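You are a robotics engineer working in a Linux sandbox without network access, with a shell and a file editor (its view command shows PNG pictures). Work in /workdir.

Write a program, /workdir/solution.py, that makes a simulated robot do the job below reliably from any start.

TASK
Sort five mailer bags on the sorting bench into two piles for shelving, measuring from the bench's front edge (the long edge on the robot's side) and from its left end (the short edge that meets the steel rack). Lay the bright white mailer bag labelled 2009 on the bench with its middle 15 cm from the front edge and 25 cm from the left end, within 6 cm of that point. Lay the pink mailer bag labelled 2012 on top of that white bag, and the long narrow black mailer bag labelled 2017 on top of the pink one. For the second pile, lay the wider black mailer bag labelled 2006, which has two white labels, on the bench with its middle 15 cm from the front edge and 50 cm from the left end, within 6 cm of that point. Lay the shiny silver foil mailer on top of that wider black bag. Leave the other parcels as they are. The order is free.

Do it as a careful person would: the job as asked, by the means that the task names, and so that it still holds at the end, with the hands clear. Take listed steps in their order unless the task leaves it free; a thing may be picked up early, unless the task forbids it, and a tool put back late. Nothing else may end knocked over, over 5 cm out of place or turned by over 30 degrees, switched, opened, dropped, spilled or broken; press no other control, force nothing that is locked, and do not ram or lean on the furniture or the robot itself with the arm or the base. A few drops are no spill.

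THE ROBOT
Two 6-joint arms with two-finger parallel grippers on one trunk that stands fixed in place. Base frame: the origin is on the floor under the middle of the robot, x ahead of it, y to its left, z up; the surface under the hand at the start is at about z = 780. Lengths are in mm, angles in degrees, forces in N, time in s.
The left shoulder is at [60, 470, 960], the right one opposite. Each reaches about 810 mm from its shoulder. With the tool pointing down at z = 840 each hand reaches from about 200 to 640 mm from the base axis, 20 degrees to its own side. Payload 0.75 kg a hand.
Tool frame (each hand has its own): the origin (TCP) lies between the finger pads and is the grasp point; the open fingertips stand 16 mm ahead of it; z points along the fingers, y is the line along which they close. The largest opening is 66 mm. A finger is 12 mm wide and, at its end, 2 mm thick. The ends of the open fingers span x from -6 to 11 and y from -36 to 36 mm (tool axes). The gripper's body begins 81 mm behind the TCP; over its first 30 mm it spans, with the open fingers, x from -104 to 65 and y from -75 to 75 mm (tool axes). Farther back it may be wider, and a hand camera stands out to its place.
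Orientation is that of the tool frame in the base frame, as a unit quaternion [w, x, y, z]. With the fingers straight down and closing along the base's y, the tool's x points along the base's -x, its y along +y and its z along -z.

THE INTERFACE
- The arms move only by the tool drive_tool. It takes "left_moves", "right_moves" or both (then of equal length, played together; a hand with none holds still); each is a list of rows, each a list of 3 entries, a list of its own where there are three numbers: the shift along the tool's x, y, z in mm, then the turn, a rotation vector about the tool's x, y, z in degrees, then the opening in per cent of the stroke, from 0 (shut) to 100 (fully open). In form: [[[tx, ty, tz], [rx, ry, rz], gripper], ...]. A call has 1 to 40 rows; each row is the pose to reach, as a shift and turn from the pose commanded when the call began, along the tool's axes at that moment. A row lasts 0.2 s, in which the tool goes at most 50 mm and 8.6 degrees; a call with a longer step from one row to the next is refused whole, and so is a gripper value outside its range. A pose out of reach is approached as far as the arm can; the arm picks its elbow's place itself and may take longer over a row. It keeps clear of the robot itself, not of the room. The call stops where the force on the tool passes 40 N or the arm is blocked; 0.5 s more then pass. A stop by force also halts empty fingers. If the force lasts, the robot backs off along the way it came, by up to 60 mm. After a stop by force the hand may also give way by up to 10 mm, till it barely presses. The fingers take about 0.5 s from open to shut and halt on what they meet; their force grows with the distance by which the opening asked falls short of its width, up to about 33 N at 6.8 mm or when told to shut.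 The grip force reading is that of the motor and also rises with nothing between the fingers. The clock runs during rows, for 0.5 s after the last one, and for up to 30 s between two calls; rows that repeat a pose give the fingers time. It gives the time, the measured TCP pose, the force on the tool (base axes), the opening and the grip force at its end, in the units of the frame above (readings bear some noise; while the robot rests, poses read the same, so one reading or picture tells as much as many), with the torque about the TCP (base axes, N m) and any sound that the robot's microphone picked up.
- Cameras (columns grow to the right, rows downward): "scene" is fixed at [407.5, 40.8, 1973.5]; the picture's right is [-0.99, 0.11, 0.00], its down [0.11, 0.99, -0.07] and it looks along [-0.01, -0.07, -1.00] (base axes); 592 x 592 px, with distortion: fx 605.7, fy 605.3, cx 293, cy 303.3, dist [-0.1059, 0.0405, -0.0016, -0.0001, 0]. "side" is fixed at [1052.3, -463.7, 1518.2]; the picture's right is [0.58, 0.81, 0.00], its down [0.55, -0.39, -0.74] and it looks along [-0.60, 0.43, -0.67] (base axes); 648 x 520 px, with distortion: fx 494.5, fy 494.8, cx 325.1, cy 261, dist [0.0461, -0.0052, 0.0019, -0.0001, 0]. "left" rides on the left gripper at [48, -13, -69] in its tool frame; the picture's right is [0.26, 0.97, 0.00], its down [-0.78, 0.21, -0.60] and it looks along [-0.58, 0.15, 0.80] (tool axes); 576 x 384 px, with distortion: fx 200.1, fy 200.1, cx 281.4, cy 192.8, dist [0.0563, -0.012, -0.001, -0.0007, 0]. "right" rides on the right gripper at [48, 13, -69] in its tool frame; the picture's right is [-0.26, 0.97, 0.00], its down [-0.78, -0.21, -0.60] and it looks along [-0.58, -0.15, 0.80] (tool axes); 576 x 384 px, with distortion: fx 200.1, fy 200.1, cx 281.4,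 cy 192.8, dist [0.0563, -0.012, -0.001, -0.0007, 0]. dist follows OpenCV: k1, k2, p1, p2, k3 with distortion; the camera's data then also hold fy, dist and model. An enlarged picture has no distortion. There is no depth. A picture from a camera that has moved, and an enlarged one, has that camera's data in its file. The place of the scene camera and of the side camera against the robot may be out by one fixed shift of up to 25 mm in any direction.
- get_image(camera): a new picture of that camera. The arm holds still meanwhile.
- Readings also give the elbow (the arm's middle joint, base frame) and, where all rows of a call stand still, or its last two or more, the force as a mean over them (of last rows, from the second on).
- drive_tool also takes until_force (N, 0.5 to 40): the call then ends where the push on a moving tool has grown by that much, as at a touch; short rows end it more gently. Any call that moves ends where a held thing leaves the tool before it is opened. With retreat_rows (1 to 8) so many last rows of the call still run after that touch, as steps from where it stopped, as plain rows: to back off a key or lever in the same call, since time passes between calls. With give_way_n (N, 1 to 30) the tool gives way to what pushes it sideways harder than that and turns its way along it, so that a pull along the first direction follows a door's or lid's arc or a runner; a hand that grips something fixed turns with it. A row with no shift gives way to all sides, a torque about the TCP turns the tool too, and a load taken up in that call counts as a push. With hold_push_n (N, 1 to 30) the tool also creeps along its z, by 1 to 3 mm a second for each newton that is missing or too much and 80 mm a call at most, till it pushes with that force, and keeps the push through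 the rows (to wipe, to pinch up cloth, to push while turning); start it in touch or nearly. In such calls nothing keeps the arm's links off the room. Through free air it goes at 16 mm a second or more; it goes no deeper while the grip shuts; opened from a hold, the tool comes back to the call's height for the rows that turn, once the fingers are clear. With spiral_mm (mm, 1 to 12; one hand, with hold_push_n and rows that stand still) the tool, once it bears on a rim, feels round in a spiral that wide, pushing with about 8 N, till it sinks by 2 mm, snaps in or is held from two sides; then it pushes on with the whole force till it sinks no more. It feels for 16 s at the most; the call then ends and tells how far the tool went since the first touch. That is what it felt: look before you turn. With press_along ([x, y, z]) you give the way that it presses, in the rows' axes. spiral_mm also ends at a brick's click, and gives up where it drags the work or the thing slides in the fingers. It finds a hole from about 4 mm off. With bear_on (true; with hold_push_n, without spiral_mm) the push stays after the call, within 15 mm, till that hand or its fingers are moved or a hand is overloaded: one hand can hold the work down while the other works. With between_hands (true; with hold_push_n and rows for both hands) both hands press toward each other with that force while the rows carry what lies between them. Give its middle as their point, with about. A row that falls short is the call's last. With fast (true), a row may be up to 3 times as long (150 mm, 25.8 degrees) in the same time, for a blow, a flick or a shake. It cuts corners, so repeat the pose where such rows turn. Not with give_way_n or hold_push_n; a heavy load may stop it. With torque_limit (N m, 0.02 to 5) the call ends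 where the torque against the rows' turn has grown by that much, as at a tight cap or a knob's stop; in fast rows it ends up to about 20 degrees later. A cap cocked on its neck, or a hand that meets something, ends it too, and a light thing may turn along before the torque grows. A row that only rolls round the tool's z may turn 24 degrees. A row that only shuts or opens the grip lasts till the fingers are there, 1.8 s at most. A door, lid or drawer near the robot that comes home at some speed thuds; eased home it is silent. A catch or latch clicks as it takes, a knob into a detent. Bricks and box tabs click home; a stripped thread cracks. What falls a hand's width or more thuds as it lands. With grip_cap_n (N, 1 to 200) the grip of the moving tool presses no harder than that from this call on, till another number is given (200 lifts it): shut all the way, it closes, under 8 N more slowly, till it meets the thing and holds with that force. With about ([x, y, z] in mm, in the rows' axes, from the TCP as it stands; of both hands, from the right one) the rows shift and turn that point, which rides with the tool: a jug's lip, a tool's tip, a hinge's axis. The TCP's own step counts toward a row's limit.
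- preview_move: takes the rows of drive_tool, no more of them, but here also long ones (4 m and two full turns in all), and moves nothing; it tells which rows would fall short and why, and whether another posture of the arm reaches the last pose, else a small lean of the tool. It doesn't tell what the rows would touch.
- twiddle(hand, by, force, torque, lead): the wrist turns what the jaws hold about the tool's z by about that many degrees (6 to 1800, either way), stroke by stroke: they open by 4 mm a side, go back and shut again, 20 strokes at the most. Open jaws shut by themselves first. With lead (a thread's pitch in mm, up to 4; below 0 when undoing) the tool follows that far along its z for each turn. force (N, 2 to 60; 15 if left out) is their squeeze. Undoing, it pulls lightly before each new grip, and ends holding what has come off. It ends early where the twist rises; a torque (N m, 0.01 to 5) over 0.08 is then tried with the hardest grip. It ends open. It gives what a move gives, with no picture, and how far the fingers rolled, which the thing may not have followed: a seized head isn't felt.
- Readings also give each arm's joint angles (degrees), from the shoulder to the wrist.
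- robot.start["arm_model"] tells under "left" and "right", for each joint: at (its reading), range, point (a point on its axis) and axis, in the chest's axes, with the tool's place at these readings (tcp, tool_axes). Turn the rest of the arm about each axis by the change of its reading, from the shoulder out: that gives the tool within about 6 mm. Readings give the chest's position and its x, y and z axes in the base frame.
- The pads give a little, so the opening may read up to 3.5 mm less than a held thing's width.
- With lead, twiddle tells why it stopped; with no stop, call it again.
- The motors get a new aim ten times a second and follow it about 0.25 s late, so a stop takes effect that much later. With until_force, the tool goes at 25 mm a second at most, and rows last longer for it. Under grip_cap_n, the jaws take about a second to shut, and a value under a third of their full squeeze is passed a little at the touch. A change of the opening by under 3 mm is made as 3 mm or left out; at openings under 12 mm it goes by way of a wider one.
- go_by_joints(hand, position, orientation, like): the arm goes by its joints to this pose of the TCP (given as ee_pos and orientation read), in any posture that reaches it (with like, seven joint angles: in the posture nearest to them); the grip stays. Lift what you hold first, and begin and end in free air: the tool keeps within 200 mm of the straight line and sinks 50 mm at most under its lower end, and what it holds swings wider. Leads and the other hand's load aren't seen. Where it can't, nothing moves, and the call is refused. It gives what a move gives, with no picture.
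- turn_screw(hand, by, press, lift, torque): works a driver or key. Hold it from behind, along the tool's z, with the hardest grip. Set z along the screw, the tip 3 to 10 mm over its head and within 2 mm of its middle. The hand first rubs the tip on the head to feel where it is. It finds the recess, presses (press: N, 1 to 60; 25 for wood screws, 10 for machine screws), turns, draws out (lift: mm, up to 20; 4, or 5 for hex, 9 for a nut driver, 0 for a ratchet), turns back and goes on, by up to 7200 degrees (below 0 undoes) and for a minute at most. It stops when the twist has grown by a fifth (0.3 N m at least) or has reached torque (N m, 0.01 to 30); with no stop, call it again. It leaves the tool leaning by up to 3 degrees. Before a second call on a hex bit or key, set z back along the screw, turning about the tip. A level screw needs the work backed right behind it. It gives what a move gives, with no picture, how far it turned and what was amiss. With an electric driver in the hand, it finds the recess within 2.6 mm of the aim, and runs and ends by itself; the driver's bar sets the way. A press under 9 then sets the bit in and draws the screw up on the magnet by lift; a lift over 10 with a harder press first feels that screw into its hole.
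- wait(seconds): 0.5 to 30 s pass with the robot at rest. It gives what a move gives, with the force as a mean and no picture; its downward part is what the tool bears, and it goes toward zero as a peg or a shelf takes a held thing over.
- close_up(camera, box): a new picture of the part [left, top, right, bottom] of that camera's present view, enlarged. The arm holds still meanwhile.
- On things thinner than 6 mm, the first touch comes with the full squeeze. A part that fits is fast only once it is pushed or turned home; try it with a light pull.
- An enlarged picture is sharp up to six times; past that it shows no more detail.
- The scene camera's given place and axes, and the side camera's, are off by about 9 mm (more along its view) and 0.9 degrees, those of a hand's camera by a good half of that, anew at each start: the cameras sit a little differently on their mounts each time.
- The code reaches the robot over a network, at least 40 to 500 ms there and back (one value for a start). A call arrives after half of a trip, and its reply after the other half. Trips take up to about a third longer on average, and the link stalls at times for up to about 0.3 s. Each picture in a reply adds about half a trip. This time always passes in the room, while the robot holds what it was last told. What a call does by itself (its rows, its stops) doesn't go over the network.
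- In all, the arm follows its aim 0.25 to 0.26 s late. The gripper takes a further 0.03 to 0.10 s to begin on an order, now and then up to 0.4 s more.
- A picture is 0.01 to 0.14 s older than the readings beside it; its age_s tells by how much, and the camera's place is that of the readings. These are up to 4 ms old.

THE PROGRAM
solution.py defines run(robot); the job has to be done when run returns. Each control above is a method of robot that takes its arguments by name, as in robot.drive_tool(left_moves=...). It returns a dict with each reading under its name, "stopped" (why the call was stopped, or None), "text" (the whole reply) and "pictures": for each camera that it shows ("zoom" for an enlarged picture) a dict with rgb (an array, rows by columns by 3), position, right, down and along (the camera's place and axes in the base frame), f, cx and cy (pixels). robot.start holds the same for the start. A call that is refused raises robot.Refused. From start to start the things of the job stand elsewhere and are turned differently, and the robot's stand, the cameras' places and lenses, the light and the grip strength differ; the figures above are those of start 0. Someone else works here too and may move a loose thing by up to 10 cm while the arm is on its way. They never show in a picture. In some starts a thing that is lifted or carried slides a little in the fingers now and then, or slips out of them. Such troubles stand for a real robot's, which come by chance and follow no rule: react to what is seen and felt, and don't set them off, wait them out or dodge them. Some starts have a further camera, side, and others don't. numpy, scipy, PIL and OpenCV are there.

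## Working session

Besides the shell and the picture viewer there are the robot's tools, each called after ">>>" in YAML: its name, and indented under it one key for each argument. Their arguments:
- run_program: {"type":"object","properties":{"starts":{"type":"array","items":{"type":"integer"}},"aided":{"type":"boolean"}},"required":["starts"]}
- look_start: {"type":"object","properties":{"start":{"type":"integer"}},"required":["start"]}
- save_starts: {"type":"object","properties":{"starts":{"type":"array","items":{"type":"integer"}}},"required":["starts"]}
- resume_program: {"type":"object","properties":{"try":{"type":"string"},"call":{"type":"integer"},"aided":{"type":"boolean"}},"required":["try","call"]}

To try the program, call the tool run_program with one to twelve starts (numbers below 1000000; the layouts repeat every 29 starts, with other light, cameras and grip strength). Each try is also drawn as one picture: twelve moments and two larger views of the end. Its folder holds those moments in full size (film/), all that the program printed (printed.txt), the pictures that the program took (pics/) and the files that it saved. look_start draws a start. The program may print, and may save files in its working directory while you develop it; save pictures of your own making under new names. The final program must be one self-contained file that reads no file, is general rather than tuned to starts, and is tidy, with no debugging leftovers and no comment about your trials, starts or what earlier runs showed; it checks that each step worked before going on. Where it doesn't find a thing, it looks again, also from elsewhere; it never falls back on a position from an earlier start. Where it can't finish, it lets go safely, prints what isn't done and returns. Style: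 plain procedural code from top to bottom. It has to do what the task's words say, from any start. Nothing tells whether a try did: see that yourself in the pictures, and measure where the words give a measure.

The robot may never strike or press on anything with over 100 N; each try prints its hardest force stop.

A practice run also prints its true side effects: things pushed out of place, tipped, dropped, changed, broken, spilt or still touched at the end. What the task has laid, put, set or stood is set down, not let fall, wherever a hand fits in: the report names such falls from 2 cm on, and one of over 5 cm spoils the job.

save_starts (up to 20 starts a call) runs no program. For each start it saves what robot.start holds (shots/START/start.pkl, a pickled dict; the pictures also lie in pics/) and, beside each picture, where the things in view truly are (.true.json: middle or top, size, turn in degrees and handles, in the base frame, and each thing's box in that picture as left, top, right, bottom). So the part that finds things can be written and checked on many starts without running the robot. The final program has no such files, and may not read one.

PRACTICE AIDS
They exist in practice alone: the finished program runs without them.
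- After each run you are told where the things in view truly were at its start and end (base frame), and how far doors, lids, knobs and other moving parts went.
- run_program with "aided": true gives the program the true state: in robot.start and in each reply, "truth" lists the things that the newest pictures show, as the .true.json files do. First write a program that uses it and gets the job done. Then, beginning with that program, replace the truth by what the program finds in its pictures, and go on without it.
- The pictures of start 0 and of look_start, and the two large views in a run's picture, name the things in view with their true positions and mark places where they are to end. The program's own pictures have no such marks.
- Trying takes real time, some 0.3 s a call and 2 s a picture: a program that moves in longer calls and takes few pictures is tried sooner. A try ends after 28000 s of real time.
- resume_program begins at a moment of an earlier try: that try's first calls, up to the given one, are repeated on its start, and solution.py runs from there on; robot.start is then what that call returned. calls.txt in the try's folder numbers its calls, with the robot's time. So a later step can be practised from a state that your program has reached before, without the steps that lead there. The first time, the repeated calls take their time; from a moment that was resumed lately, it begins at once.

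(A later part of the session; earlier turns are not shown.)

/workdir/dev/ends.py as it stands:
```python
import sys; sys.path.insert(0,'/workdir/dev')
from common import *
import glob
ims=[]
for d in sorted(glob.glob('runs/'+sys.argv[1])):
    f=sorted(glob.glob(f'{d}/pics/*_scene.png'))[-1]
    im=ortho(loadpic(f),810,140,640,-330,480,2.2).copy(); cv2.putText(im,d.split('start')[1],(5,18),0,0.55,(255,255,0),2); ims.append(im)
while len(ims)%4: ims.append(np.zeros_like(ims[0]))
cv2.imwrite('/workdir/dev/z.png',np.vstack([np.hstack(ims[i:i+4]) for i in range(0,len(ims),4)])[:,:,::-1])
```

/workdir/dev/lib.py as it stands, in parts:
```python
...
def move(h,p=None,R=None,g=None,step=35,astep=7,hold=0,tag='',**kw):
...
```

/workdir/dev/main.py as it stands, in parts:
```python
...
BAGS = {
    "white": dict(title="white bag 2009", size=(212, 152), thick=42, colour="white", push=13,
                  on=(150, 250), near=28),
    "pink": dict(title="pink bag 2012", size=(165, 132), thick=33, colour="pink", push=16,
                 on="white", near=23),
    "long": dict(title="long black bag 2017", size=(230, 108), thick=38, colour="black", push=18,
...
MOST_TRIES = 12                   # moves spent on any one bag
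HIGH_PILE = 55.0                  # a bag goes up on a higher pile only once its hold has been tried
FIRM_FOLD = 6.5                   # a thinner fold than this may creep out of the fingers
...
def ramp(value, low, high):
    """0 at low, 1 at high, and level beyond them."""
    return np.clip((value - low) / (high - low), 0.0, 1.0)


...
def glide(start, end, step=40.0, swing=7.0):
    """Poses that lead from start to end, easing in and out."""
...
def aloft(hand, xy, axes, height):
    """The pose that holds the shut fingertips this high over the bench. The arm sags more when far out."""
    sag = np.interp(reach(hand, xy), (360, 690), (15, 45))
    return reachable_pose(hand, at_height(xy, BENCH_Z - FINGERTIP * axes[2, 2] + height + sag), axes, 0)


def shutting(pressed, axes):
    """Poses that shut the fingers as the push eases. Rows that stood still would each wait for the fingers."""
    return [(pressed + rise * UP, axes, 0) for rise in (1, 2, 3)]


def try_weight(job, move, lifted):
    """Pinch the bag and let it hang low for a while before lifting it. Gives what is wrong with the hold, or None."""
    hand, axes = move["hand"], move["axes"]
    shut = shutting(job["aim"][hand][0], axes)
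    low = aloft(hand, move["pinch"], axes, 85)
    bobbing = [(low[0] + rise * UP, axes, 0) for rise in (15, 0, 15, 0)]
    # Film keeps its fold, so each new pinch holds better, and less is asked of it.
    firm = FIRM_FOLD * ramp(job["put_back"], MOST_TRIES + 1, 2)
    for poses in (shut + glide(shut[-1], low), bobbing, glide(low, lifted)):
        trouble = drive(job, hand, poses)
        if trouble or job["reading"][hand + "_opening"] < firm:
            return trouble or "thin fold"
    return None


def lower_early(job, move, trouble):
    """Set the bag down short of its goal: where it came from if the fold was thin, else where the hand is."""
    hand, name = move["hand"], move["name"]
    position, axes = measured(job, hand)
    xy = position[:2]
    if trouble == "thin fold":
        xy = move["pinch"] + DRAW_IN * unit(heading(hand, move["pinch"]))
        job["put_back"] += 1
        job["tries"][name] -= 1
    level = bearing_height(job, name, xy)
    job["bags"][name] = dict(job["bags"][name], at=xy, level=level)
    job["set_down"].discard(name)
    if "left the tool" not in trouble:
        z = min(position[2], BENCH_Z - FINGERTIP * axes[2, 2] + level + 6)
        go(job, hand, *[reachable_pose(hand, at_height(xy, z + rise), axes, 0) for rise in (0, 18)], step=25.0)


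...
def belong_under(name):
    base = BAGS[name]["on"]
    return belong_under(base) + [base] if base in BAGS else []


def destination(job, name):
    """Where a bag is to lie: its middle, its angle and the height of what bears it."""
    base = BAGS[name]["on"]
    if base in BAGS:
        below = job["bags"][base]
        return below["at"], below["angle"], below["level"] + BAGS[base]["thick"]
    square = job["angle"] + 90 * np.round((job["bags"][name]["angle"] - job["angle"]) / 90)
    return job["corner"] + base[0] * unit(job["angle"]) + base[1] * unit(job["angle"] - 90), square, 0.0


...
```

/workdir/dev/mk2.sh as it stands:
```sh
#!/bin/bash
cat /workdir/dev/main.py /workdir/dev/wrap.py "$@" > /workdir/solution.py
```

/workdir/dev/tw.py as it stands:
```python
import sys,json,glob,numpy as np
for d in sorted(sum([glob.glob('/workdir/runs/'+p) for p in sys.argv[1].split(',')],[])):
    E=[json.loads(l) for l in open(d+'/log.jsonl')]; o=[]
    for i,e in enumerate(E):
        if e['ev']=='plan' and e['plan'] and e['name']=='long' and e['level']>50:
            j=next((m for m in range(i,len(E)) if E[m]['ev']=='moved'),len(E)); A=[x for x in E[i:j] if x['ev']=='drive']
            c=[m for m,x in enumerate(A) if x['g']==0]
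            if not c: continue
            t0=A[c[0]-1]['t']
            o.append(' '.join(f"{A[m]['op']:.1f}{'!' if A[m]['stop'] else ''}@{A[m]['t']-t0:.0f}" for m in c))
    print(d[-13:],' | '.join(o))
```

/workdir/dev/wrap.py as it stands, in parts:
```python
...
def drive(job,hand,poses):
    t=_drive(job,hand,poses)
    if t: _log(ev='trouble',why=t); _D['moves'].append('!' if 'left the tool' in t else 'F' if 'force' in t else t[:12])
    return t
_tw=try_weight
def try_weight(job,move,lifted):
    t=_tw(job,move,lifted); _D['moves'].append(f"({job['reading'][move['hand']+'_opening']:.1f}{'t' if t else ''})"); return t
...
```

View /workdir/dev/z.png

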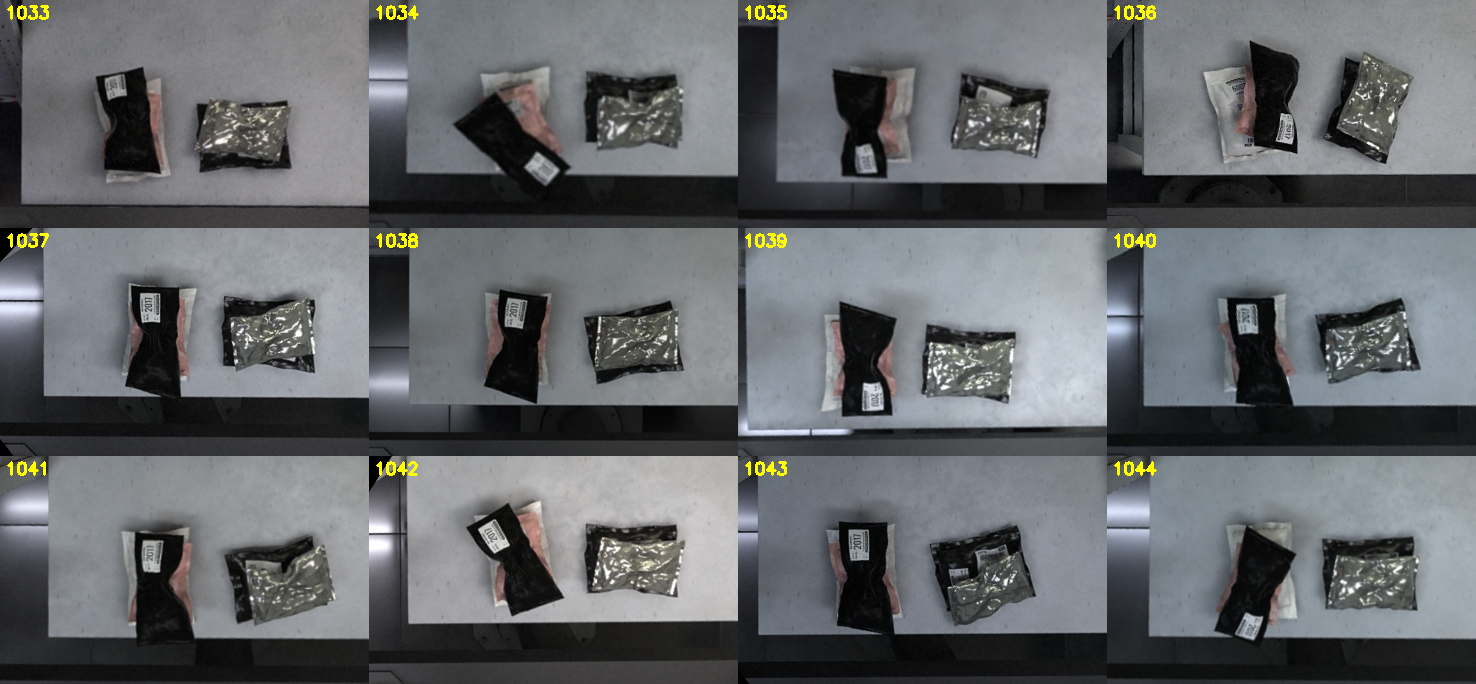

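```bash
cd /workdir; python3 dev/mv.py 'runs/034_start103[469]' pink,long | cut -c1-190;  python3 dev/mv.py 'runs/034_start104[13]' pink,foil | cut -c1-190; python3 - <<'E'
import json,numpy as np
for s in (1034,1036,1043,1041):
    E=[json.loads(l) for l in open(f'runs/034_start{s}/log.jsonl')]
    e=[e for e in E if e['ev']=='survey' and not e['args'][0]][-1]
    print(s,' | '.join(f"{n} est {np.round(e['bags'][n]['at'])} a{e['bags'][n]['angle']:.0f} err {np.round(np.array(e['bags'][n]['at'])-e['true'][n][:2])}" for n in e['bags']))
E
python3 dev/dr.py '034_*' v
```

```text
runs/034_start1034
  pink L lv0>42 ln30 rel  47 sp -84 press z 18 F 16  off 6,-4     mv  1 | dt7.4 op 2.0 z 65 F -5 bag 5,0,1 | end -5,4 z60
  long R lv0>0 ln33 rel  22 sp   0 press z 27 F 17  off 3,-15    mv  7 | dt7.4 op 6.2 z 23 F -2 bag 4,4,-5 | end 3,6 z16
  long L lv0>75 ln 3 rel -13 sp  12 press z 20 F 20  off -2,-6    mv  3 | dt3.9 op 0.0 z105 F  2 STOP 8/8 slip bag -19,-42,-89 | end -8,-194 z16
  long L lv0>75 ln 9 rel  -1 sp  28 press z 21 F 18  off 3,-12    mv  2 | dt9.6 op10.5 z100 F -4 bag -12,-3,-2 | end -32,23 z84
runs/034_start1036
  pink L lv0>42 ln33 rel -39 sp   0 press z 16 F 16  off 9,7      mv  4 | dt8.2 op 0.0 z 66 F  1 STOP 22/22 slip bag -1,-19,-20 | end 4,-12 z47
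  pink L lv42>42 ln 0 rel  -5 sp  28 press z 57 F  8  off 3,14     mv  3 | dt5.0 op 7.3 z 66 F -4 bag 1,-22,-13 | end -2,-29 z50
  long R lv0>0 ln21 rel   5 sp   0 no pinch | end 256,-149 z16
  long R lv0>0 ln30 rel  12 sp   0 press z 23 F 17  off -5,-4    mv  6 | dt5.7 op 1.4 z 29 F  2 bag 14,3,-9 | end 4,-10 z17
  long L lv0>75 ln 9 rel   1 sp  -4 press z 18 F 26  off 3,5      mv  4 | dt9.6 op 8.1 z101 F -5 bag 11,-12,-11 | end 15,-21 z73
runs/034_start1039
  pink L lv0>42 ln12 rel -29 sp -12 press z 20 F 19  off 1,-6     mv  5 | dt5.3 op 0.0 z124 F  1 STOP 14/22 slip bag 63,-34,-82 | end 112,-48 z41
  pink L lv20>42 ln 0 rel  -4 sp -12 press z 36 F 10  off -8,-5    mv  6 | dt5.5 op 1.4 z 68 F -6 bag 8,-6,-7 | end 11,-11 z57
  long R lv0>0 ln24 rel  22 sp   0 press z 24 F 17  off -2,-12   mv  6 | dt7.1 op 2.1 z 31 F  4 bag 3,7,-11 | end -1,5 z17
  long L lv0>75 ln 3 rel -10 sp  -4 press z 18 F 17  off -6,-12   mv  3 | dt6.1 op 3.1 z 30 F  7 bag 7,13,-13 | end 57,-143 z16
  long L lv0>75 ln 0 rel  -1 sp   4 press z 16 F 17  off -5,-14   mv  2 | dt9.7 op 1.4 z 35 F  5 bag 9,14,-18 | end 63,-108 z16
  long L lv0>75 ln 0 rel   1 sp   4 press z 16 F 17  off -4,-17   mv  5 | dt9.8 op 8.4 z102 F -5 bag 4,1,-8 | end -2,-2 z87
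runs/034_start1041
  pink L lv0>42 ln30 rel -30 sp -16 press z 24 F 15  off -11,1    mv  5 | dt3.9 op 0.0 z124 F -3 STOP 9/22 slip bag 1,-7,-110 | end 200,-47 z15
  pink L lv0>42 ln27 rel -41 sp -16 press z 24 F 18  off 9,-16    mv  4 | dt6.2 op 2.4 z 65 F -5 bag 1,8,-4 | end 11,9 z51
  pink L lv42>42 ln 0 rel   1 sp   8 press z 57 F 10  off 4,-12    mv  3 | dt4.9 op 5.8 z 67 F -3 bag -3,7,-11 | end 0,5 z54
  foil R lv0>34 ln 9 rel   4 sp 100 press z 22 F 13  off 8,-25    mv  3 | dt8.0 op 3.7 z 58 F -3 bag -4,-6,-6 | end -11,-12 z52
runs/034_start1043
  pink L lv0>42 ln21 rel  33 sp  92 press z 20 F 16  off 1,-1     mv  6 | dt9.0 op 7.3 z 66 F -6 bag 3,7,-12 | end 5,11 z55
  foil R lv0>34 ln12 rel   8 sp 108 press z 20 F 14  off -4,-9    mv  7 | dt8.3 op 5.0 z 60 F -1 bag -2,6,-10 | end -41,-0 z47
1034 white est [363. 146.] a6 err [-3.  0.] | pink est [360. 153.] a22 err [2. 1.] | long est [337. 177.] a46 err [10.  7.] | wide est [ 381. -100.] a-90 err [-7. -8.] | foil est [ 375. -113.] a-86 err [  1. -10.]
1036 white est [393. 170.] a14 err [9. 1.] | pink est [404. 144.] a-2 err [10.  2.] | long est [415. 144.] a2 err [-0. 14.] | wide est [396. -91.] a-18 err [11.  8.] | foil est [408. -90.] a-18 err [8. 6.]
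1043 white est [378. 206.] a6 err [-2. -1.] | pink est [386. 212.] a10 err [ 1. -3.] | long est [388. 214.] a2 err [-6.  4.] | wide est [387. -55.] a-78 err [-3. -4.] | foil est [361. -57.] a-66 err [10. -4.]
1041 white est [378. 131.] a2 err [  0. -19.] | pink est [388. 127.] a2 err [  5. -11.] | long est [386. 125.] a6 err [ 8. -8.] | wide est [ 375. -127.] a-78 err [  2. -21.] | foil est [ 378. -152.] a-74 err [  3. -19.]
pink n13 slips 3 below moved 0/1/8/13 along -0/0/8/11 err 5/9/15/17 along -9/0/10/13 z 54/58/60/60 thin 0.30 way 213/234/248/268 rows 22/22/28/30 turn 4/4/16/16
    034_start1036 True [ 27.  11.  13.  -8.  47.   0. 235.  22.  28.]
    034_start1039 True [   0.    0.  122. -121.   41.    0.  241.   22.   12.]
    034_start1041 True [   0.    0.  205. -205.   15.    0.  240.   22.   16.]
    034_start1041 False [ 13.  11.  14.  -8.  51.   2. 213.  21.   8.]
long n27 slips 1 below moved 0/0/3/4 along 0/0/1/4 err 5/108/179/208 along -178/-108/6/21 z 16/17/86/89 thin 0.38 way 131/161/201/218 rows 8/8/8/8 turn 0/4/22/32
    034_start1033 False [   0.    0.  208. -208.   16.    2.  218.    8.    0.]
    034_start1033 False [   0.    0.  202. -202.   16.    6.  199.    8.   20.]
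    034_start1034 True [   0.    0.  194. -191.   16.    0.  173.    8.   28.]
    034_start1034 False [  4.   4.  40.  21.  84.  10. 204.   8.  24.]
    034_start1035 False [   0.    0.  142. -142.   17.    0.  171.    8.   32.]
    034_start1036 False [  1.   1.  26. -23.  73.   8. 160.   8.   4.]
    034_start1037 False [   1.    1.  165. -165.   16.    2.  162.    8.   16.]
    034_start1037 False [   0.    0.  165. -164.   16.    2.  153.    8.    4.]
    034_start1037 False [   0.    0.  184. -183.   16.    0.  153.    8.   28.]
    034_start1038 False [   0.    0.  163. -163.   17.    0.  151.    8.    4.]
    034_start1039 False [   0.    0.  154. -154.   16.    3.  190.    8.    4.]
    034_start1039 False [   0.    0.  125. -123.   16.    1.  162.    8.    4.]
    034_start1041 False [   1.    0.  122. -121.   16.    2.  140.    8.    0.]
    034_start1041 False [   0.    0.  111. -111.   16.    6.  132.    8.    4.]
    034_start1041 False [   0.    0.  105. -105.   16.    6.  121.    8.    0.]
    034_start1042 False [   0.    0.  161. -160.   16.    3.  171.    8.    8.]
    034_start1043 False [   0.    0.  174. -173.   16.    7.  217.    8.   16.]
foil n12 slips 0 below moved 0/1/4/9 along 0/0/2/5 err 6/12/17/41 along -6/4/15/32 z 49/50/52/52 thin 0.33 way 289/307/315/319 rows 28/30/31/33 turn 0/4/12/12
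    034_start1043 False [  2.   1.  41.  32.  47.   5. 307.  33.  12.]
```

```bash
cd /workdir; cp dev/main.py dev/main_034.py; python3 - <<'E'
s=open('dev/main.py').read()
a=s.index('def try_weight(job, move, lifted):'); b=s.index('def lower_early(')
new='''def lift_by_stages(job, move, lifted):
    """Pinch the bag and lift it, reading the fold's thickness halfway and at the top. Gives what is amiss, or None."""
    hand, axes = move["hand"], move["axes"]
    shut = shutting(job["aim"][hand][0], axes)
    halfway = aloft(hand, move["pinch"], axes, 85)
    # Film keeps its fold, so each new pinch holds better, and less is asked of it.
    firm = FIRM_FOLD * ramp(job["put_back"], MOST_TRIES + 1, 2)
    for poses in (shut + glide(shut[-1], halfway), glide(halfway, lifted)):
        trouble = drive(job, hand, poses)
        if trouble or job["reading"][hand + "_opening"] < firm:
            return trouble or "thin fold"
    return None


'''
s=s[:a]+new+s[b:]
s=s.replace('try_weight(job, move, lifted)','lift_by_stages(job, move, lifted)')
s=s.replace('# a bag goes up on a higher pile only once its hold has been tried','# a bag is carried over a higher pile only by a firm fold')
s=s.replace('''        below = job["bags"][base]
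        return below["at"], below["angle"], below["level"] + BAGS[base]["thick"]
''','''        below = job["bags"][base]
        middle = np.mean([job["bags"][other]["at"] for other in belong_under(name)], 0)
        return middle, below["angle"], below["level"] + BAGS[base]["thick"]
''')
s=s.replace('''        job["put_back"] += 1
        job["tries"][name] -= 1
''','''        # Such moves are counted apart from the bag's tries.
        job["put_back"] += 1
        job["tries"][name] -= 1
''')
open('dev/main.py','w').write(s)
w=open('dev/wrap.py').read().replace('try_weight','lift_by_stages'); open('dev/wrap.py','w').write(w)
E
awk 'length>120' dev/main.py; dev/mk2.sh; python3 -c "import ast;ast.parse(open('solution.py').read())"; python3 -m pyflakes dev/main.py 2>&1 | head
```

```text
python3.13: No module named pyflakes
```

>>> run_program:
  starts: [1045,1046,1047,1048,1049,1050,1051,1052,1053,1054,1055,1056]
  aided: true

```text
start 1045: the program ran to its end; ended at 204 s after 97 calls; force stops 0; side effects: none; picture: runs/035_start1045/film.png
truly, at the start (base frame, mm): mailer bag middle [622.0, 178.0, 807.0], turned -90.0 degrees; sorting bench front top [365.0, -550.0, 780.0], turned -90.0 degrees; mailer bag middle [635.0, -70.0, 800.0], turned -98.0 degrees; mailer bag middle [683.0, -242.0, 805.0], turned 1.0 degrees; mailer bag middle [379.0, -401.0, 803.0], turned 0.0 degrees; foil mailer middle [601.0, -390.0, 799.0], turned 0.0 degrees; parcel box middle [740.0, 580.0, 1179.0], turned -92.0 degrees
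truly, at the end (base frame, mm): mailer bag middle [391.0, 68.0, 796.0]; sorting bench front top [365.0, -550.0, 780.0], turned -90.0 degrees; mailer bag middle [389.0, 75.0, 834.0]; mailer bag middle [391.0, 55.0, 864.0]; mailer bag middle [393.0, -208.0, 795.0]; foil mailer middle [378.0, -201.0, 831.0]; parcel box middle [600.0, -575.0, 815.0], turned -84.0 degrees; parcel box middle [610.0, -715.0, 810.0], turned -94.0 degrees
Both piles are laid.
whL piR loR (10.5) wiR foR | real 562 wh 19/z16 pi 7/z54 lo 20/z84 wi 11/z15 fo 17/z51

start 1046: the program ran to its end; ended at 278 s after 145 calls; force stops 0; side effects: none; picture: runs/035_start1046/film.png
truly, at the start (base frame, mm): mailer bag middle [580.0, 355.0, 807.0], turned 93.0 degrees; sorting bench front top [315.0, -400.0, 780.0], turned -90.0 degrees; mailer bag middle [568.0, 118.0, 800.0], turned -90.0 degrees; mailer bag middle [553.0, -57.0, 805.0], turned -175.0 degrees; mailer bag middle [329.0, -251.0, 803.0], turned 0.0 degrees; foil mailer middle [585.0, -238.0, 799.0], turned -175.0 degrees; parcel box middle [550.0, -425.0, 815.0], turned -84.0 degrees
truly, at the end (base frame, mm): mailer bag middle [352.0, 197.0, 796.0]; sorting bench front top [315.0, -400.0, 780.0], turned -90.0 degrees; mailer bag middle [340.0, 200.0, 835.0]; mailer bag middle [342.0, 207.0, 868.0]; mailer bag middle [349.0, -54.0, 795.0]; foil mailer middle [356.0, -45.0, 830.0]; parcel box middle [560.0, -565.0, 810.0], turned -94.0 degrees; parcel box middle [550.0, -425.0, 815.0], turned -84.0 degrees
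truly, parts that move: flat kitchen scale tare button slides from 0 (shut) to 2 (open) mm: -0 at the start, -0 to -0 on the way, -0 at the end
Both piles are laid.
whL piL loL (3.2t) loL (3.8t) loL (6.4t) loL (7.7) wiR foR | real 785 wh 17/z16 pi 12/z55 lo 7/z88 wi 15/z15 fo 11/z50

start 1047: the program ran to its end; ended at 274 s after 140 calls; force stops 0; side effects: none; picture: runs/035_start1047/film.png
truly, at the start (base frame, mm): mailer bag middle [622.0, 278.0, 807.0], turned -90.0 degrees; sorting bench front top [365.0, -450.0, 780.0], turned -90.0 degrees; mailer bag middle [633.0, 82.0, 800.0], turned 99.0 degrees; mailer bag middle [616.0, -124.0, 805.0], turned 0.0 degrees; mailer bag middle [379.0, -301.0, 803.0], turned 0.0 degrees; foil mailer middle [602.0, -302.0, 799.0], turned 174.0 degrees; parcel box middle [740.0, 680.0, 1179.0], turned -92.0 degrees
truly, at the end (base frame, mm): mailer bag middle [391.0, 144.0, 796.0]; sorting bench front top [365.0, -450.0, 780.0], turned -90.0 degrees; mailer bag middle [404.0, 152.0, 832.0]; mailer bag middle [385.0, 146.0, 866.0]; mailer bag middle [417.0, -109.0, 796.0]; foil mailer middle [396.0, -115.0, 829.0]; parcel box middle [610.0, -615.0, 810.0], turned -94.0 degrees; parcel box middle [600.0, -475.0, 815.0], turned -84.0 degrees
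truly, parts that move: flat kitchen scale tare button slides from 0 (shut) to 2 (open) mm: -0 at the start, -0 to -0 on the way, -0 at the end
Both piles are laid.
whL ! whL piL loR loL (6.3t) loL (7.8) wiR foR | real 859 wh 8/z16 pi 15/z52 lo 20/z86 wi 33/z16 fo 22/z49

start 1048: the program ran to its end; ended at 339 s after 174 calls; force stops 0; side effects: none; picture: runs/035_start1048/film.png
truly, at the start (base frame, mm): mailer bag middle [622.0, 278.0, 807.0], turned -90.0 degrees; sorting bench front top [365.0, -450.0, 780.0], turned -90.0 degrees; mailer bag middle [610.0, 75.0, 800.0], turned -90.0 degrees; mailer bag middle [616.0, -124.0, 805.0], turned 0.0 degrees; mailer bag middle [411.0, -315.0, 803.0], turned 180.0 degrees; foil mailer middle [629.0, -270.0, 799.0], turned 177.0 degrees; parcel box middle [740.0, 680.0, 1179.0], turned -92.0 degrees
truly, at the end (base frame, mm): mailer bag middle [392.0, 150.0, 796.0]; sorting bench front top [365.0, -450.0, 780.0], turned -90.0 degrees; mailer bag middle [393.0, 154.0, 835.0]; mailer bag middle [378.0, 136.0, 867.0]; mailer bag middle [398.0, -111.0, 795.0]; foil mailer middle [401.0, -99.0, 832.0]; parcel box middle [610.0, -615.0, 810.0], turned -94.0 degrees; parcel box middle [600.0, -475.0, 815.0], turned -84.0 degrees
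truly, parts that move: flat kitchen scale tare button slides from 0 (shut) to 2 (open) mm: -0 at the start, -0 to -0 on the way, -0 at the end
Both piles are laid.
whL piL loR loL (5.7t) loL (5.2t) loL (7.8) wiR foR ! foR ! foR | real 965 wh 7/z16 pi 4/z55 lo 23/z87 wi 17/z15 fo 12/z52

start 1049: the program ran to its end; ended at 250 s after 137 calls; force stops 0; side effects: none; picture: runs/035_start1049/film.png
truly, at the start (base frame, mm): mailer bag middle [620.0, 258.0, 807.0], turned -85.0 degrees; sorting bench front top [365.0, -450.0, 780.0], turned -90.0 degrees; mailer bag middle [613.0, 41.0, 800.0], turned 0.0 degrees; mailer bag middle [616.0, -124.0, 805.0], turned 0.0 degrees; mailer bag middle [370.0, -307.0, 803.0], turned 89.0 degrees; foil mailer middle [601.0, -290.0, 799.0], turned 0.0 degrees; parcel box middle [740.0, 680.0, 1179.0], turned -92.0 degrees
truly, at the end (base frame, mm): mailer bag middle [383.0, 150.0, 796.0]; sorting bench front top [365.0, -450.0, 780.0], turned -90.0 degrees; mailer bag middle [397.0, 141.0, 834.0]; mailer bag middle [380.0, 156.0, 866.0]; mailer bag middle [387.0, -87.0, 795.0]; foil mailer middle [391.0, -70.0, 830.0]; parcel box middle [610.0, -615.0, 810.0], turned -94.0 degrees; parcel box middle [600.0, -475.0, 815.0], turned -84.0 degrees
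truly, parts that move: flat kitchen scale tare button slides from 0 (shut) to 2 (open) mm: -0 at the start, -0 to -0 on the way, -0 at the end
Both piles are laid.
whL piL loR loL (2.4t) loL (8.1) wiR foR? foR | real 763 wh 2/z16 pi 17/z54 lo 23/z86 wi 13/z15 fo 17/z50

start 1050: the program ran to its end; ended at 366 s after 174 calls; force stops 0; side effects: none; picture: runs/035_start1050/film.png
truly, at the start (base frame, mm): mailer bag middle [598.0, 289.0, 807.0], turned 103.0 degrees; sorting bench front top [365.0, -450.0, 780.0], turned -90.0 degrees; mailer bag middle [631.0, 55.0, 800.0], turned 1.0 degrees; mailer bag middle [677.0, -136.0, 805.0], turned -180.0 degrees; mailer bag middle [379.0, -301.0, 803.0], turned 0.0 degrees; foil mailer middle [623.0, -304.0, 799.0], turned 178.0 degrees; parcel box middle [600.0, -475.0, 815.0], turned -84.0 degrees; parcel box middle [740.0, 680.0, 1179.0], turned -92.0 degrees
truly, at the end (base frame, mm): mailer bag middle [388.0, 148.0, 796.0]; sorting bench front top [365.0, -450.0, 780.0], turned -90.0 degrees; mailer bag middle [382.0, 140.0, 835.0]; mailer bag middle [383.0, 150.0, 870.0]; mailer bag middle [390.0, -100.0, 796.0]; foil mailer middle [405.0, -93.0, 830.0]; parcel box middle [610.0, -615.0, 810.0], turned -94.0 degrees; parcel box middle [600.0, -475.0, 815.0], turned -84.0 degrees
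truly, parts that move: flat kitchen scale tare button slides from 0 (shut) to 2 (open) mm: -0 at the start, -0 to -0 on the way, -0 at the end
Both piles are laid.
whL piL loR loL (4.8t) loL (5.5t) loL (3.8t) loL (7.5) wiR wiR foR | real 1108 wh 4/z16 pi 10/z55 lo 10/z90 wi 5/z16 fo 17/z50

start 1051: the program ran to its end; ended at 250 s after 133 calls; force stops 0; side effects: none; picture: runs/035_start1051/film.png
truly, at the start (base frame, mm): mailer bag middle [562.0, 342.0, 807.0], turned 97.0 degrees; sorting bench front top [315.0, -400.0, 780.0], turned -90.0 degrees; mailer bag middle [580.0, 125.0, 800.0], turned 5.0 degrees; mailer bag middle [566.0, -74.0, 805.0], turned 0.0 degrees; mailer bag middle [329.0, -251.0, 803.0], turned 0.0 degrees; foil mailer middle [542.0, -243.0, 799.0], turned -5.0 degrees; parcel box middle [550.0, -425.0, 815.0], turned -84.0 degrees
truly, at the end (base frame, mm): mailer bag middle [337.0, 209.0, 797.0]; sorting bench front top [315.0, -400.0, 780.0], turned -90.0 degrees; mailer bag middle [363.0, 211.0, 834.0]; mailer bag middle [351.0, 223.0, 865.0]; mailer bag middle [347.0, -39.0, 795.0]; foil mailer middle [373.0, -33.0, 828.0]; parcel box middle [560.0, -565.0, 810.0], turned -94.0 degrees; parcel box middle [550.0, -425.0, 815.0], turned -84.0 degrees
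truly, parts that move: flat kitchen scale tare button slides from 0 (shut) to 2 (open) mm: -0 at the start, -0 to -0 on the way, -0 at the end
Both piles are laid.
whL? whL piL loR loL (11.0) wiR foR foL | real 717 wh 9/z17 pi 26/z54 lo 17/z85 wi 16/z15 fo 27/z48

start 1052: the program ran to its end; ended at 238 s after 114 calls; force stops 0; side effects: none; picture: runs/035_start1052/film.png
truly, at the start (base frame, mm): mailer bag middle [592.0, 309.0, 807.0], turned 99.0 degrees; sorting bench front top [365.0, -450.0, 780.0], turned -90.0 degrees; mailer bag middle [631.0, 58.0, 800.0], turned -87.0 degrees; mailer bag middle [643.0, -129.0, 805.0], turned -164.0 degrees; mailer bag middle [391.0, -300.0, 803.0], turned -178.0 degrees; foil mailer middle [601.0, -290.0, 799.0], turned 0.0 degrees; parcel box middle [600.0, -475.0, 815.0], turned -84.0 degrees; parcel box middle [740.0, 680.0, 1179.0], turned -92.0 degrees
truly, at the end (base frame, mm): mailer bag middle [398.0, 139.0, 796.0]; sorting bench front top [365.0, -450.0, 780.0], turned -90.0 degrees; mailer bag middle [404.0, 151.0, 833.0]; mailer bag middle [398.0, 149.0, 861.0]; mailer bag middle [389.0, -122.0, 795.0]; foil mailer middle [396.0, -124.0, 830.0]; parcel box middle [610.0, -615.0, 810.0], turned -94.0 degrees; parcel box middle [600.0, -475.0, 815.0], turned -84.0 degrees
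truly, parts that move: flat kitchen scale tare button slides from 0 (shut) to 2 (open) mm: -0 at the start, -0 to -0 on the way, -0 at the end
Both piles are laid.
whL piL loR loL (8.4) wiR foR | real 732 wh 17/z16 pi 13/z53 lo 6/z81 wi 22/z15 fo 7/z50

start 1053: the program ran to its end; ended at 220 s after 111 calls; force stops 0; side effects: none; picture: runs/035_start1053/film.png
truly, at the start (base frame, mm): mailer bag middle [621.0, 269.0, 807.0], turned -87.0 degrees; sorting bench front top [365.0, -450.0, 780.0], turned -90.0 degrees; mailer bag middle [620.0, 44.0, 800.0], turned 90.0 degrees; mailer bag middle [616.0, -124.0, 805.0], turned 0.0 degrees; mailer bag middle [379.0, -301.0, 803.0], turned 0.0 degrees; foil mailer middle [620.0, -288.0, 799.0], turned 159.0 degrees; parcel box middle [740.0, 680.0, 1179.0], turned -92.0 degrees
truly, at the end (base frame, mm): mailer bag middle [393.0, 147.0, 796.0]; sorting bench front top [365.0, -450.0, 780.0], turned -90.0 degrees; mailer bag middle [406.0, 156.0, 833.0]; mailer bag middle [393.0, 143.0, 864.0]; mailer bag middle [395.0, -109.0, 795.0]; foil mailer middle [412.0, -114.0, 830.0]; parcel box middle [610.0, -615.0, 810.0], turned -94.0 degrees; parcel box middle [600.0, -475.0, 815.0], turned -84.0 degrees
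truly, parts that move: flat kitchen scale tare button slides from 0 (shut) to 2 (open) mm: -0 at the start, -0 to -0 on the way, -0 at the end
Both piles are laid.
whL piL loR loL (7.6) wiR foR | real 629 wh 9/z16 pi 16/z53 lo 18/z84 wi 13/z15 fo 18/z50

start 1054: the program ran to its end; ended at 218 s after 112 calls; force stops 0; side effects: none; picture: runs/035_start1054/film.png
truly, at the start (base frame, mm): mailer bag middle [622.0, 278.0, 807.0], turned -90.0 degrees; sorting bench front top [365.0, -450.0, 780.0], turned -90.0 degrees; mailer bag middle [618.0, 68.0, 800.0], turned -90.0 degrees; mailer bag middle [616.0, -124.0, 805.0], turned 0.0 degrees; mailer bag middle [379.0, -265.0, 803.0], turned 4.0 degrees; foil mailer middle [601.0, -290.0, 799.0], turned 0.0 degrees; parcel box middle [740.0, 680.0, 1179.0], turned -92.0 degrees
truly, at the end (base frame, mm): mailer bag middle [387.0, 148.0, 795.0]; sorting bench front top [365.0, -450.0, 780.0], turned -90.0 degrees; mailer bag middle [383.0, 155.0, 835.0]; mailer bag middle [382.0, 146.0, 869.0]; mailer bag middle [387.0, -101.0, 795.0]; foil mailer middle [379.0, -95.0, 830.0]; parcel box middle [610.0, -615.0, 810.0], turned -94.0 degrees; parcel box middle [600.0, -475.0, 815.0], turned -84.0 degrees
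truly, parts that move: flat kitchen scale tare button slides from 0 (shut) to 2 (open) mm: -0 at the start, -0 to -0 on the way, -0 at the end
Both piles are laid.
whL piL loR loL (6.7) wiR foR | real 660 wh 3/z15 pi 8/z55 lo 9/z89 wi 2/z15 fo 10/z50

start 1055: the program ran to its end; ended at 251 s after 126 calls; force stops 0; side effects: none; picture: runs/035_start1055/film.png
truly, at the start (base frame, mm): mailer bag middle [622.0, 285.0, 807.0], turned 92.0 degrees; sorting bench front top [365.0, -450.0, 780.0], turned -90.0 degrees; mailer bag middle [633.0, 75.0, 800.0], turned -88.0 degrees; mailer bag middle [680.0, -124.0, 805.0], turned -169.0 degrees; mailer bag middle [393.0, -296.0, 803.0], turned 176.0 degrees; foil mailer middle [601.0, -290.0, 799.0], turned 0.0 degrees; parcel box middle [740.0, 680.0, 1179.0], turned -92.0 degrees
truly, at the end (base frame, mm): mailer bag middle [393.0, 147.0, 796.0]; sorting bench front top [365.0, -450.0, 780.0], turned -90.0 degrees; mailer bag middle [392.0, 143.0, 835.0]; mailer bag middle [387.0, 145.0, 867.0]; mailer bag middle [388.0, -110.0, 795.0]; foil mailer middle [387.0, -110.0, 831.0]; parcel box middle [610.0, -615.0, 810.0], turned -94.0 degrees; parcel box middle [600.0, -475.0, 815.0], turned -84.0 degrees
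truly, parts that move: flat kitchen scale tare button slides from 0 (shut) to 2 (open) mm: -0 at the start, -0 to -0 on the way, -0 at the end
Both piles are laid.
whL piL loR loL (9.0) wiR ! wiR foR | real 752 wh 9/z16 pi 4/z55 lo 5/z87 wi 10/z15 fo 1/z51

start 1056: the program ran to its end; ended at 244 s after 128 calls; force stops 0; side effects: none; picture: runs/035_start1056/film.png
truly, at the start (base frame, mm): mailer bag middle [616.0, 297.0, 807.0], turned 87.0 degrees; sorting bench front top [365.0, -450.0, 780.0], turned -90.0 degrees; mailer bag middle [618.0, 68.0, 800.0], turned -90.0 degrees; mailer bag middle [561.0, -108.0, 805.0], turned -176.0 degrees; mailer bag middle [379.0, -301.0, 803.0], turned 0.0 degrees; foil mailer middle [601.0, -290.0, 799.0], turned 0.0 degrees; parcel box middle [740.0, 680.0, 1179.0], turned -92.0 degrees; parcel box middle [600.0, -475.0, 815.0], turned -84.0 degrees
truly, at the end (base frame, mm): mailer bag middle [395.0, 156.0, 796.0]; sorting bench front top [365.0, -450.0, 780.0], turned -90.0 degrees; mailer bag middle [381.0, 174.0, 833.0]; mailer bag middle [393.0, 167.0, 869.0]; mailer bag middle [393.0, -99.0, 795.0]; foil mailer middle [386.0, -102.0, 831.0]; parcel box middle [610.0, -615.0, 810.0], turned -94.0 degrees; parcel box middle [600.0, -475.0, 815.0], turned -84.0 degrees
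truly, parts that move: flat kitchen scale tare button slides from 0 (shut) to 2 (open) mm: -0 at the start, -0 to -0 on the way, -0 at the end
Both piles are laid.
whL piL loR loL (1.9t) ! loL (7.8) wiR foR | real 743 wh 12/z16 pi 23/z53 lo 14/z89 wi 8/z15 fo 8/z51
```

```bash
cd /workdir; cp dev/main.py dev/main_035.py; python3 dev/tw.py '035_*'; python3 dev/mv.py 'runs/035_start104[78]' white,wide,foil | cut -c1-190; python3 dev/mv.py 'runs/035_start105[015]' wide,foil | cut -c1-190; python3 dev/ends.py '035_*'
```

```text
035_start1045 10.5@5 10.5@6 10.9@11
035_start1046 3.2@4 1.9@7 | 3.8@3 1.9@5 | 7.4@3 6.4@4 5.8@7 | 7.4@4 7.7@5 7.0@9
035_start1047 6.3@3 4.1@5 | 7.8@3 7.8@4 8.1@7
035_start1048 7.0@3 5.7@4 4.9@7 | 5.2@3 1.8@5 | 7.8@4 7.8@5 7.3@8
035_start1049 7.3@3 2.4@4 0.0@7 | 9.5@3 8.1@4 7.8@7
035_start1050 4.8@3 4.2@6 | 5.5@3 1.5@6 | 8.0@4 3.8@5 1.5@9 | 8.5@3 7.5@5 8.8@8
035_start1051 9.0@4 11.0@5 8.1@8
035_start1052 8.7@4 8.4@5 9.3@8
035_start1053 7.2@3 7.6@4 5.3@8
035_start1054 7.3@3 6.7@4 5.5@7
035_start1055 9.0@4 9.0@5 8.4@8
035_start1056 7.2@3 1.9@4 0.0!@7 | 8.1@3 7.8@4 7.8@8
runs/035_start1047
  whiteL lv0>0 ln 3 rel   1 sp  10 press z 30 F 16  off -3,-4    mv  3 | dt6.1 op 0.0 z 53 F  3 STOP 21/25 slip bag 18,12,-36 | end 21,18 z16
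  whiteL lv0>0 ln 0 rel   0 sp   2 press z 28 F 15  off -1,-3    mv  1 | dt4.4 op 8.1 z 30 F  1 bag 4,5,-12 | end 3,0 z16
  wide R lv0>0 ln 0 rel  -4 sp   8 press z 27 F 15  off -0,0     mv  1 | dt5.2 op 0.0 z 32 F  4 bag 2,-4,-14 | end 28,0 z16
  foil R lv0>34 ln 0 rel  -3 sp 108 press z 23 F 12  off 2,-5     mv  2 | dt8.0 op 3.0 z 61 F -1 bag -2,-3,-10 | end -18,-6 z49
runs/035_start1048
  whiteL lv0>0 ln 6 rel  -2 sp   6 press z 31 F 15  off 7,5      mv  3 | dt6.6 op 6.5 z 32 F  1 bag -8,-5,-13 | end -6,-1 z16
  wide R lv0>0 ln 0 rel  -8 sp   8 press z 27 F 14  off 11,7     mv  1 | dt5.2 op 7.0 z 27 F  0 bag 0,-8,-9 | end 1,-9 z15
  foil R lv0>34 ln 9 rel  16 sp -64 press z 20 F 13  off 3,6      mv  7 | dt4.4 op 0.0 z125 F -1 STOP 12/26 slip bag 91,-34,-107 | end 231,-149 z17
  foil R lv0>34 ln15 rel   7 sp -64 press z 20 F 14  off 3,4      mv  8 | dt4.1 op 0.0 z125 F -3 STOP 11/26 slip bag 61,-14,-107 | end 232,-132 z17
  foil R lv0>34 ln18 rel  10 sp -52 press z 21 F 13  off 2,5      mv  7 | dt6.3 op 5.5 z 58 F -2 bag -6,-1,-6 | end -6,2 z52
runs/035_start1050
  wide R lv0>0 ln 0 rel  -3 sp   7 press z 28 F 16  off 1,9      mv  2 | dt5.4 op 2.0 z 32 F  4 bag 4,-12,-14 | end -63,-7 z15
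  wide R lv0>0 ln 0 rel   1 sp  15 press z 25 F 13  off 0,11     mv  3 | dt4.9 op 7.2 z 30 F  0 bag -1,-10,-12 | end -4,-8 z16
  foil R lv0>34 ln 3 rel  -2 sp  80 press z 22 F 12  off -2,1     mv  5 | dt7.3 op 1.5 z 61 F -2 bag 4,-3,-9 | end 17,-4 z50
runs/035_start1051
  wide R lv0>0 ln 0 rel  -6 sp   5 press z 27 F 15  off 16,18    mv  3 | dt4.9 op 6.1 z 29 F  2 bag -5,-17,-11 | end -2,-17 z15
  foil R lv0>34 ln 0 rel   2 sp 104 press z 20 F 14  off 14,19    mv  2 | dt7.9 op 4.1 z 61 F -1 bag 10,-7,-10 | end 24,1 z47
  foil L lv34>34 ln 6 rel   3 sp  -4 press z 51 F 11  off 10,18    mv  1 | dt4.4 op 1.4 z 63 F  0 bag 6,-13,-10 | end 13,-14 z48
runs/035_start1055
  wide R lv0>0 ln 0 rel  -2 sp  12 press z 27 F 16  off 6,-6     mv  0 | dt3.9 op 0.0 z 58 F  0 STOP 10/17 slip bag -1,-23,-42 | end 2,-68 z15
  wide R lv0>0 ln 0 rel  -7 sp   4 press z 25 F 14  off 6,-8     mv  0 | dt4.5 op 6.4 z 29 F  1 bag -6,8,-11 | end -5,9 z16
  foil R lv0>34 ln 0 rel  -1 sp  88 press z 22 F 13  off 1,-14    mv  3 | dt7.2 op 1.4 z 60 F -2 bag -6,6,-10 | end -8,9 z51
```

View /workdir/dev/z.png

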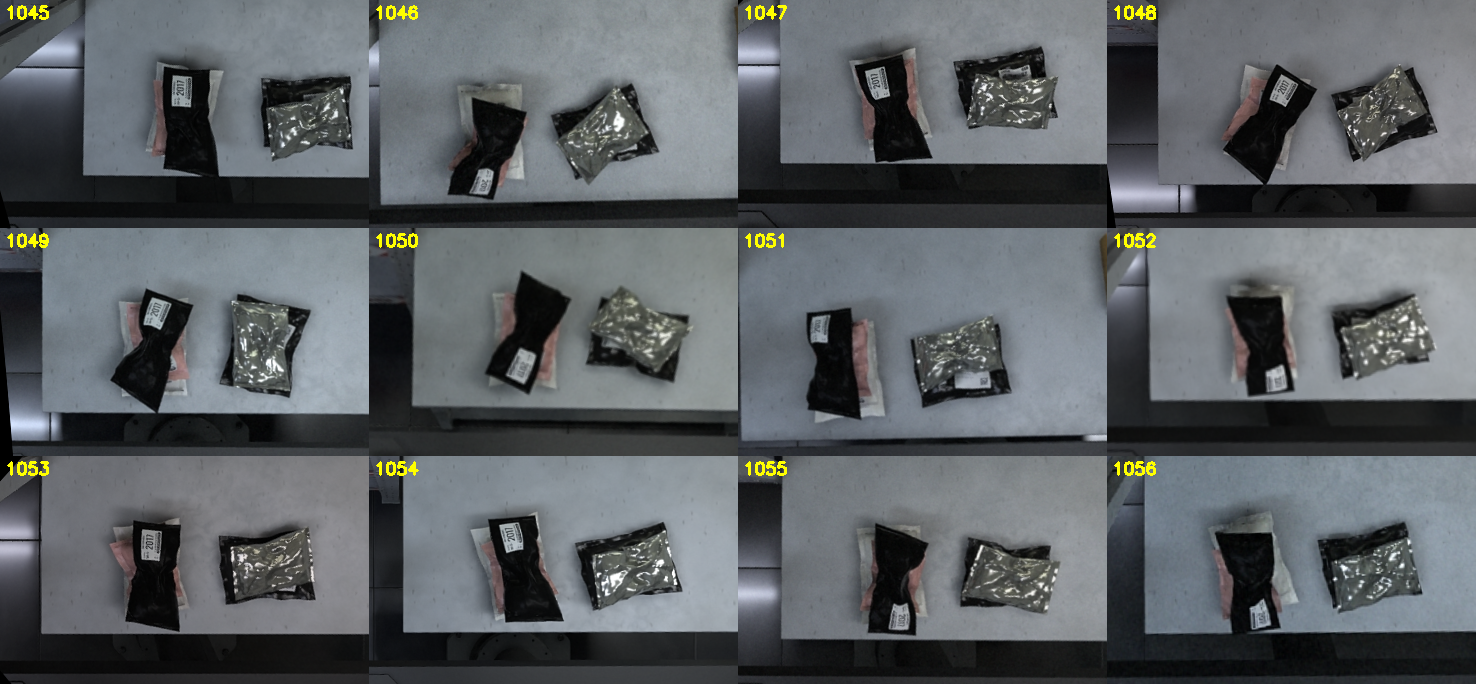

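```bash
cd /workdir; cp dev/main.py solution.py; grep -n "#" solution.py | cut -c1-140 | sed -n 1,200p; wc -l solution.py; md5sum solution.py
```

```text
11:# ---------------------------------------------------------------- the job
15:RACK_DEPTH = 280.0                # this far from the front edge, the rack is near the bench's left end
16:SEAM = 16.0                       # height of a lying bag's outline over what bears it
18:# Outline, thickness and colour of each bag, the push in N with which open fingers raise a fold of it,
19:# what it is to lie on (another bag, or a point on the bench: from the front edge, from the left end)
20:# and how near to the middle of that.
34:# How much a spot of each colour speaks for a bag's lying there.
43:MOST_TRIES = 12                   # moves spent on any one bag
44:HIGH_PILE = 55.0                  # a bag is carried over a higher pile only by a firm fold
45:FIRM_FOLD = 6.5                   # a thinner fold than this may creep out of the fingers
46:DRAW_IN = 10.0                    # the soft arm draws in by this much as it lets go on the bench
47:PILE_PUSH = 9.5                   # N; a harder push on a pile would pinch the bag below as well
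49:# Rise and opening, stage by stage. Film can cling to a fingertip, and comes off if the fingers move as they rise.
52:# ---------------------------------------------------------------- the robot
59:STRETCH = 586.0                   # farthest comfortable place of the wrist from the shoulder
64:# Corners of the gripper's body, in tool axes.
68:# Top views cover this grid of base frame points.
73:# ---------------------------------------------------------------- geometry
171:# ---------------------------------------------------------------- moving the hands
172:# A pose is (position, axes, opening); job["aim"] holds each hand's last one.
230:    # An absolute move restores the arm's usual posture and ends any drift between aim and command.
240:# ---------------------------------------------------------------- pictures
325:# ---------------------------------------------------------------- finding the bench and the bags
368:        # Take off the tone of the bare bench, which changes slowly across the picture.
421:    # What other things account for says little about this bag.
427:    # Its own colour just outside the outline speaks against it, above all where nothing else has that colour.
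435:        # Near where it was last seen, it may well lie under an arm or another bag.
439:        # Of two like things, the one within easy reach is the one to be sorted.
442:        # Its two labels tell it from other dark things.
457:    # A bag is taken to be somewhere else only if some of it shows there.
461:    # A crumpled bag does not fill its outline, so in full view its middle is halfway between its sides.
481:    # From the bottom up: the higher a bag lies, the nearer it is to the camera than the top view has it.
521:    # A bag under another one stays where it was last seen.
535:# ---------------------------------------------------------------- camera to hand
558:    # The shut fingers are what has turned dark; their tips are its foremost point.
594:# ---------------------------------------------------------------- moving a bag
610:    # Best are upright fingers that close across the bag's width, and a bag that ends in line with its base.
621:    # On a pile that yields, the arm draws in less.
670:    # The arm is softer far out, so it is aimed deeper there. It then goes on
671:    # till it meets the push, which on a pile grows with each new try.
685:    # Someone may have moved the bag meanwhile. The arm hides much of it, so one doubt in a row is enough.
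707:    # Film keeps its fold, so each new pinch holds better, and less is asked of it.
723:        # Such moves are counted apart from the bag's tries.
738:    # The bag stays just over what bears it, unless its drooping ends have to clear something higher.
750:    # The rest is one call, since the film creeps out of the fingers with time.
752:    # Once the bag is down, the aim comes back up just enough to take the arm's push off it.
761:    # Pinched film can read as no opening at all; after a long move the next picture tells if it came along.
776:# ---------------------------------------------------------------- what to do next
801:    # A bag that bears another, or has often been moved, is not taken up again for a small error.
845:    # Failing that, the nearer hand puts it where the other can take it, or at least draws it closer.
864:               order=list(BAGS),          # a bag can lie only on those before it
891 solution.py
9bd58ae914f6003eb994202b2ca847d8  solution.py
```

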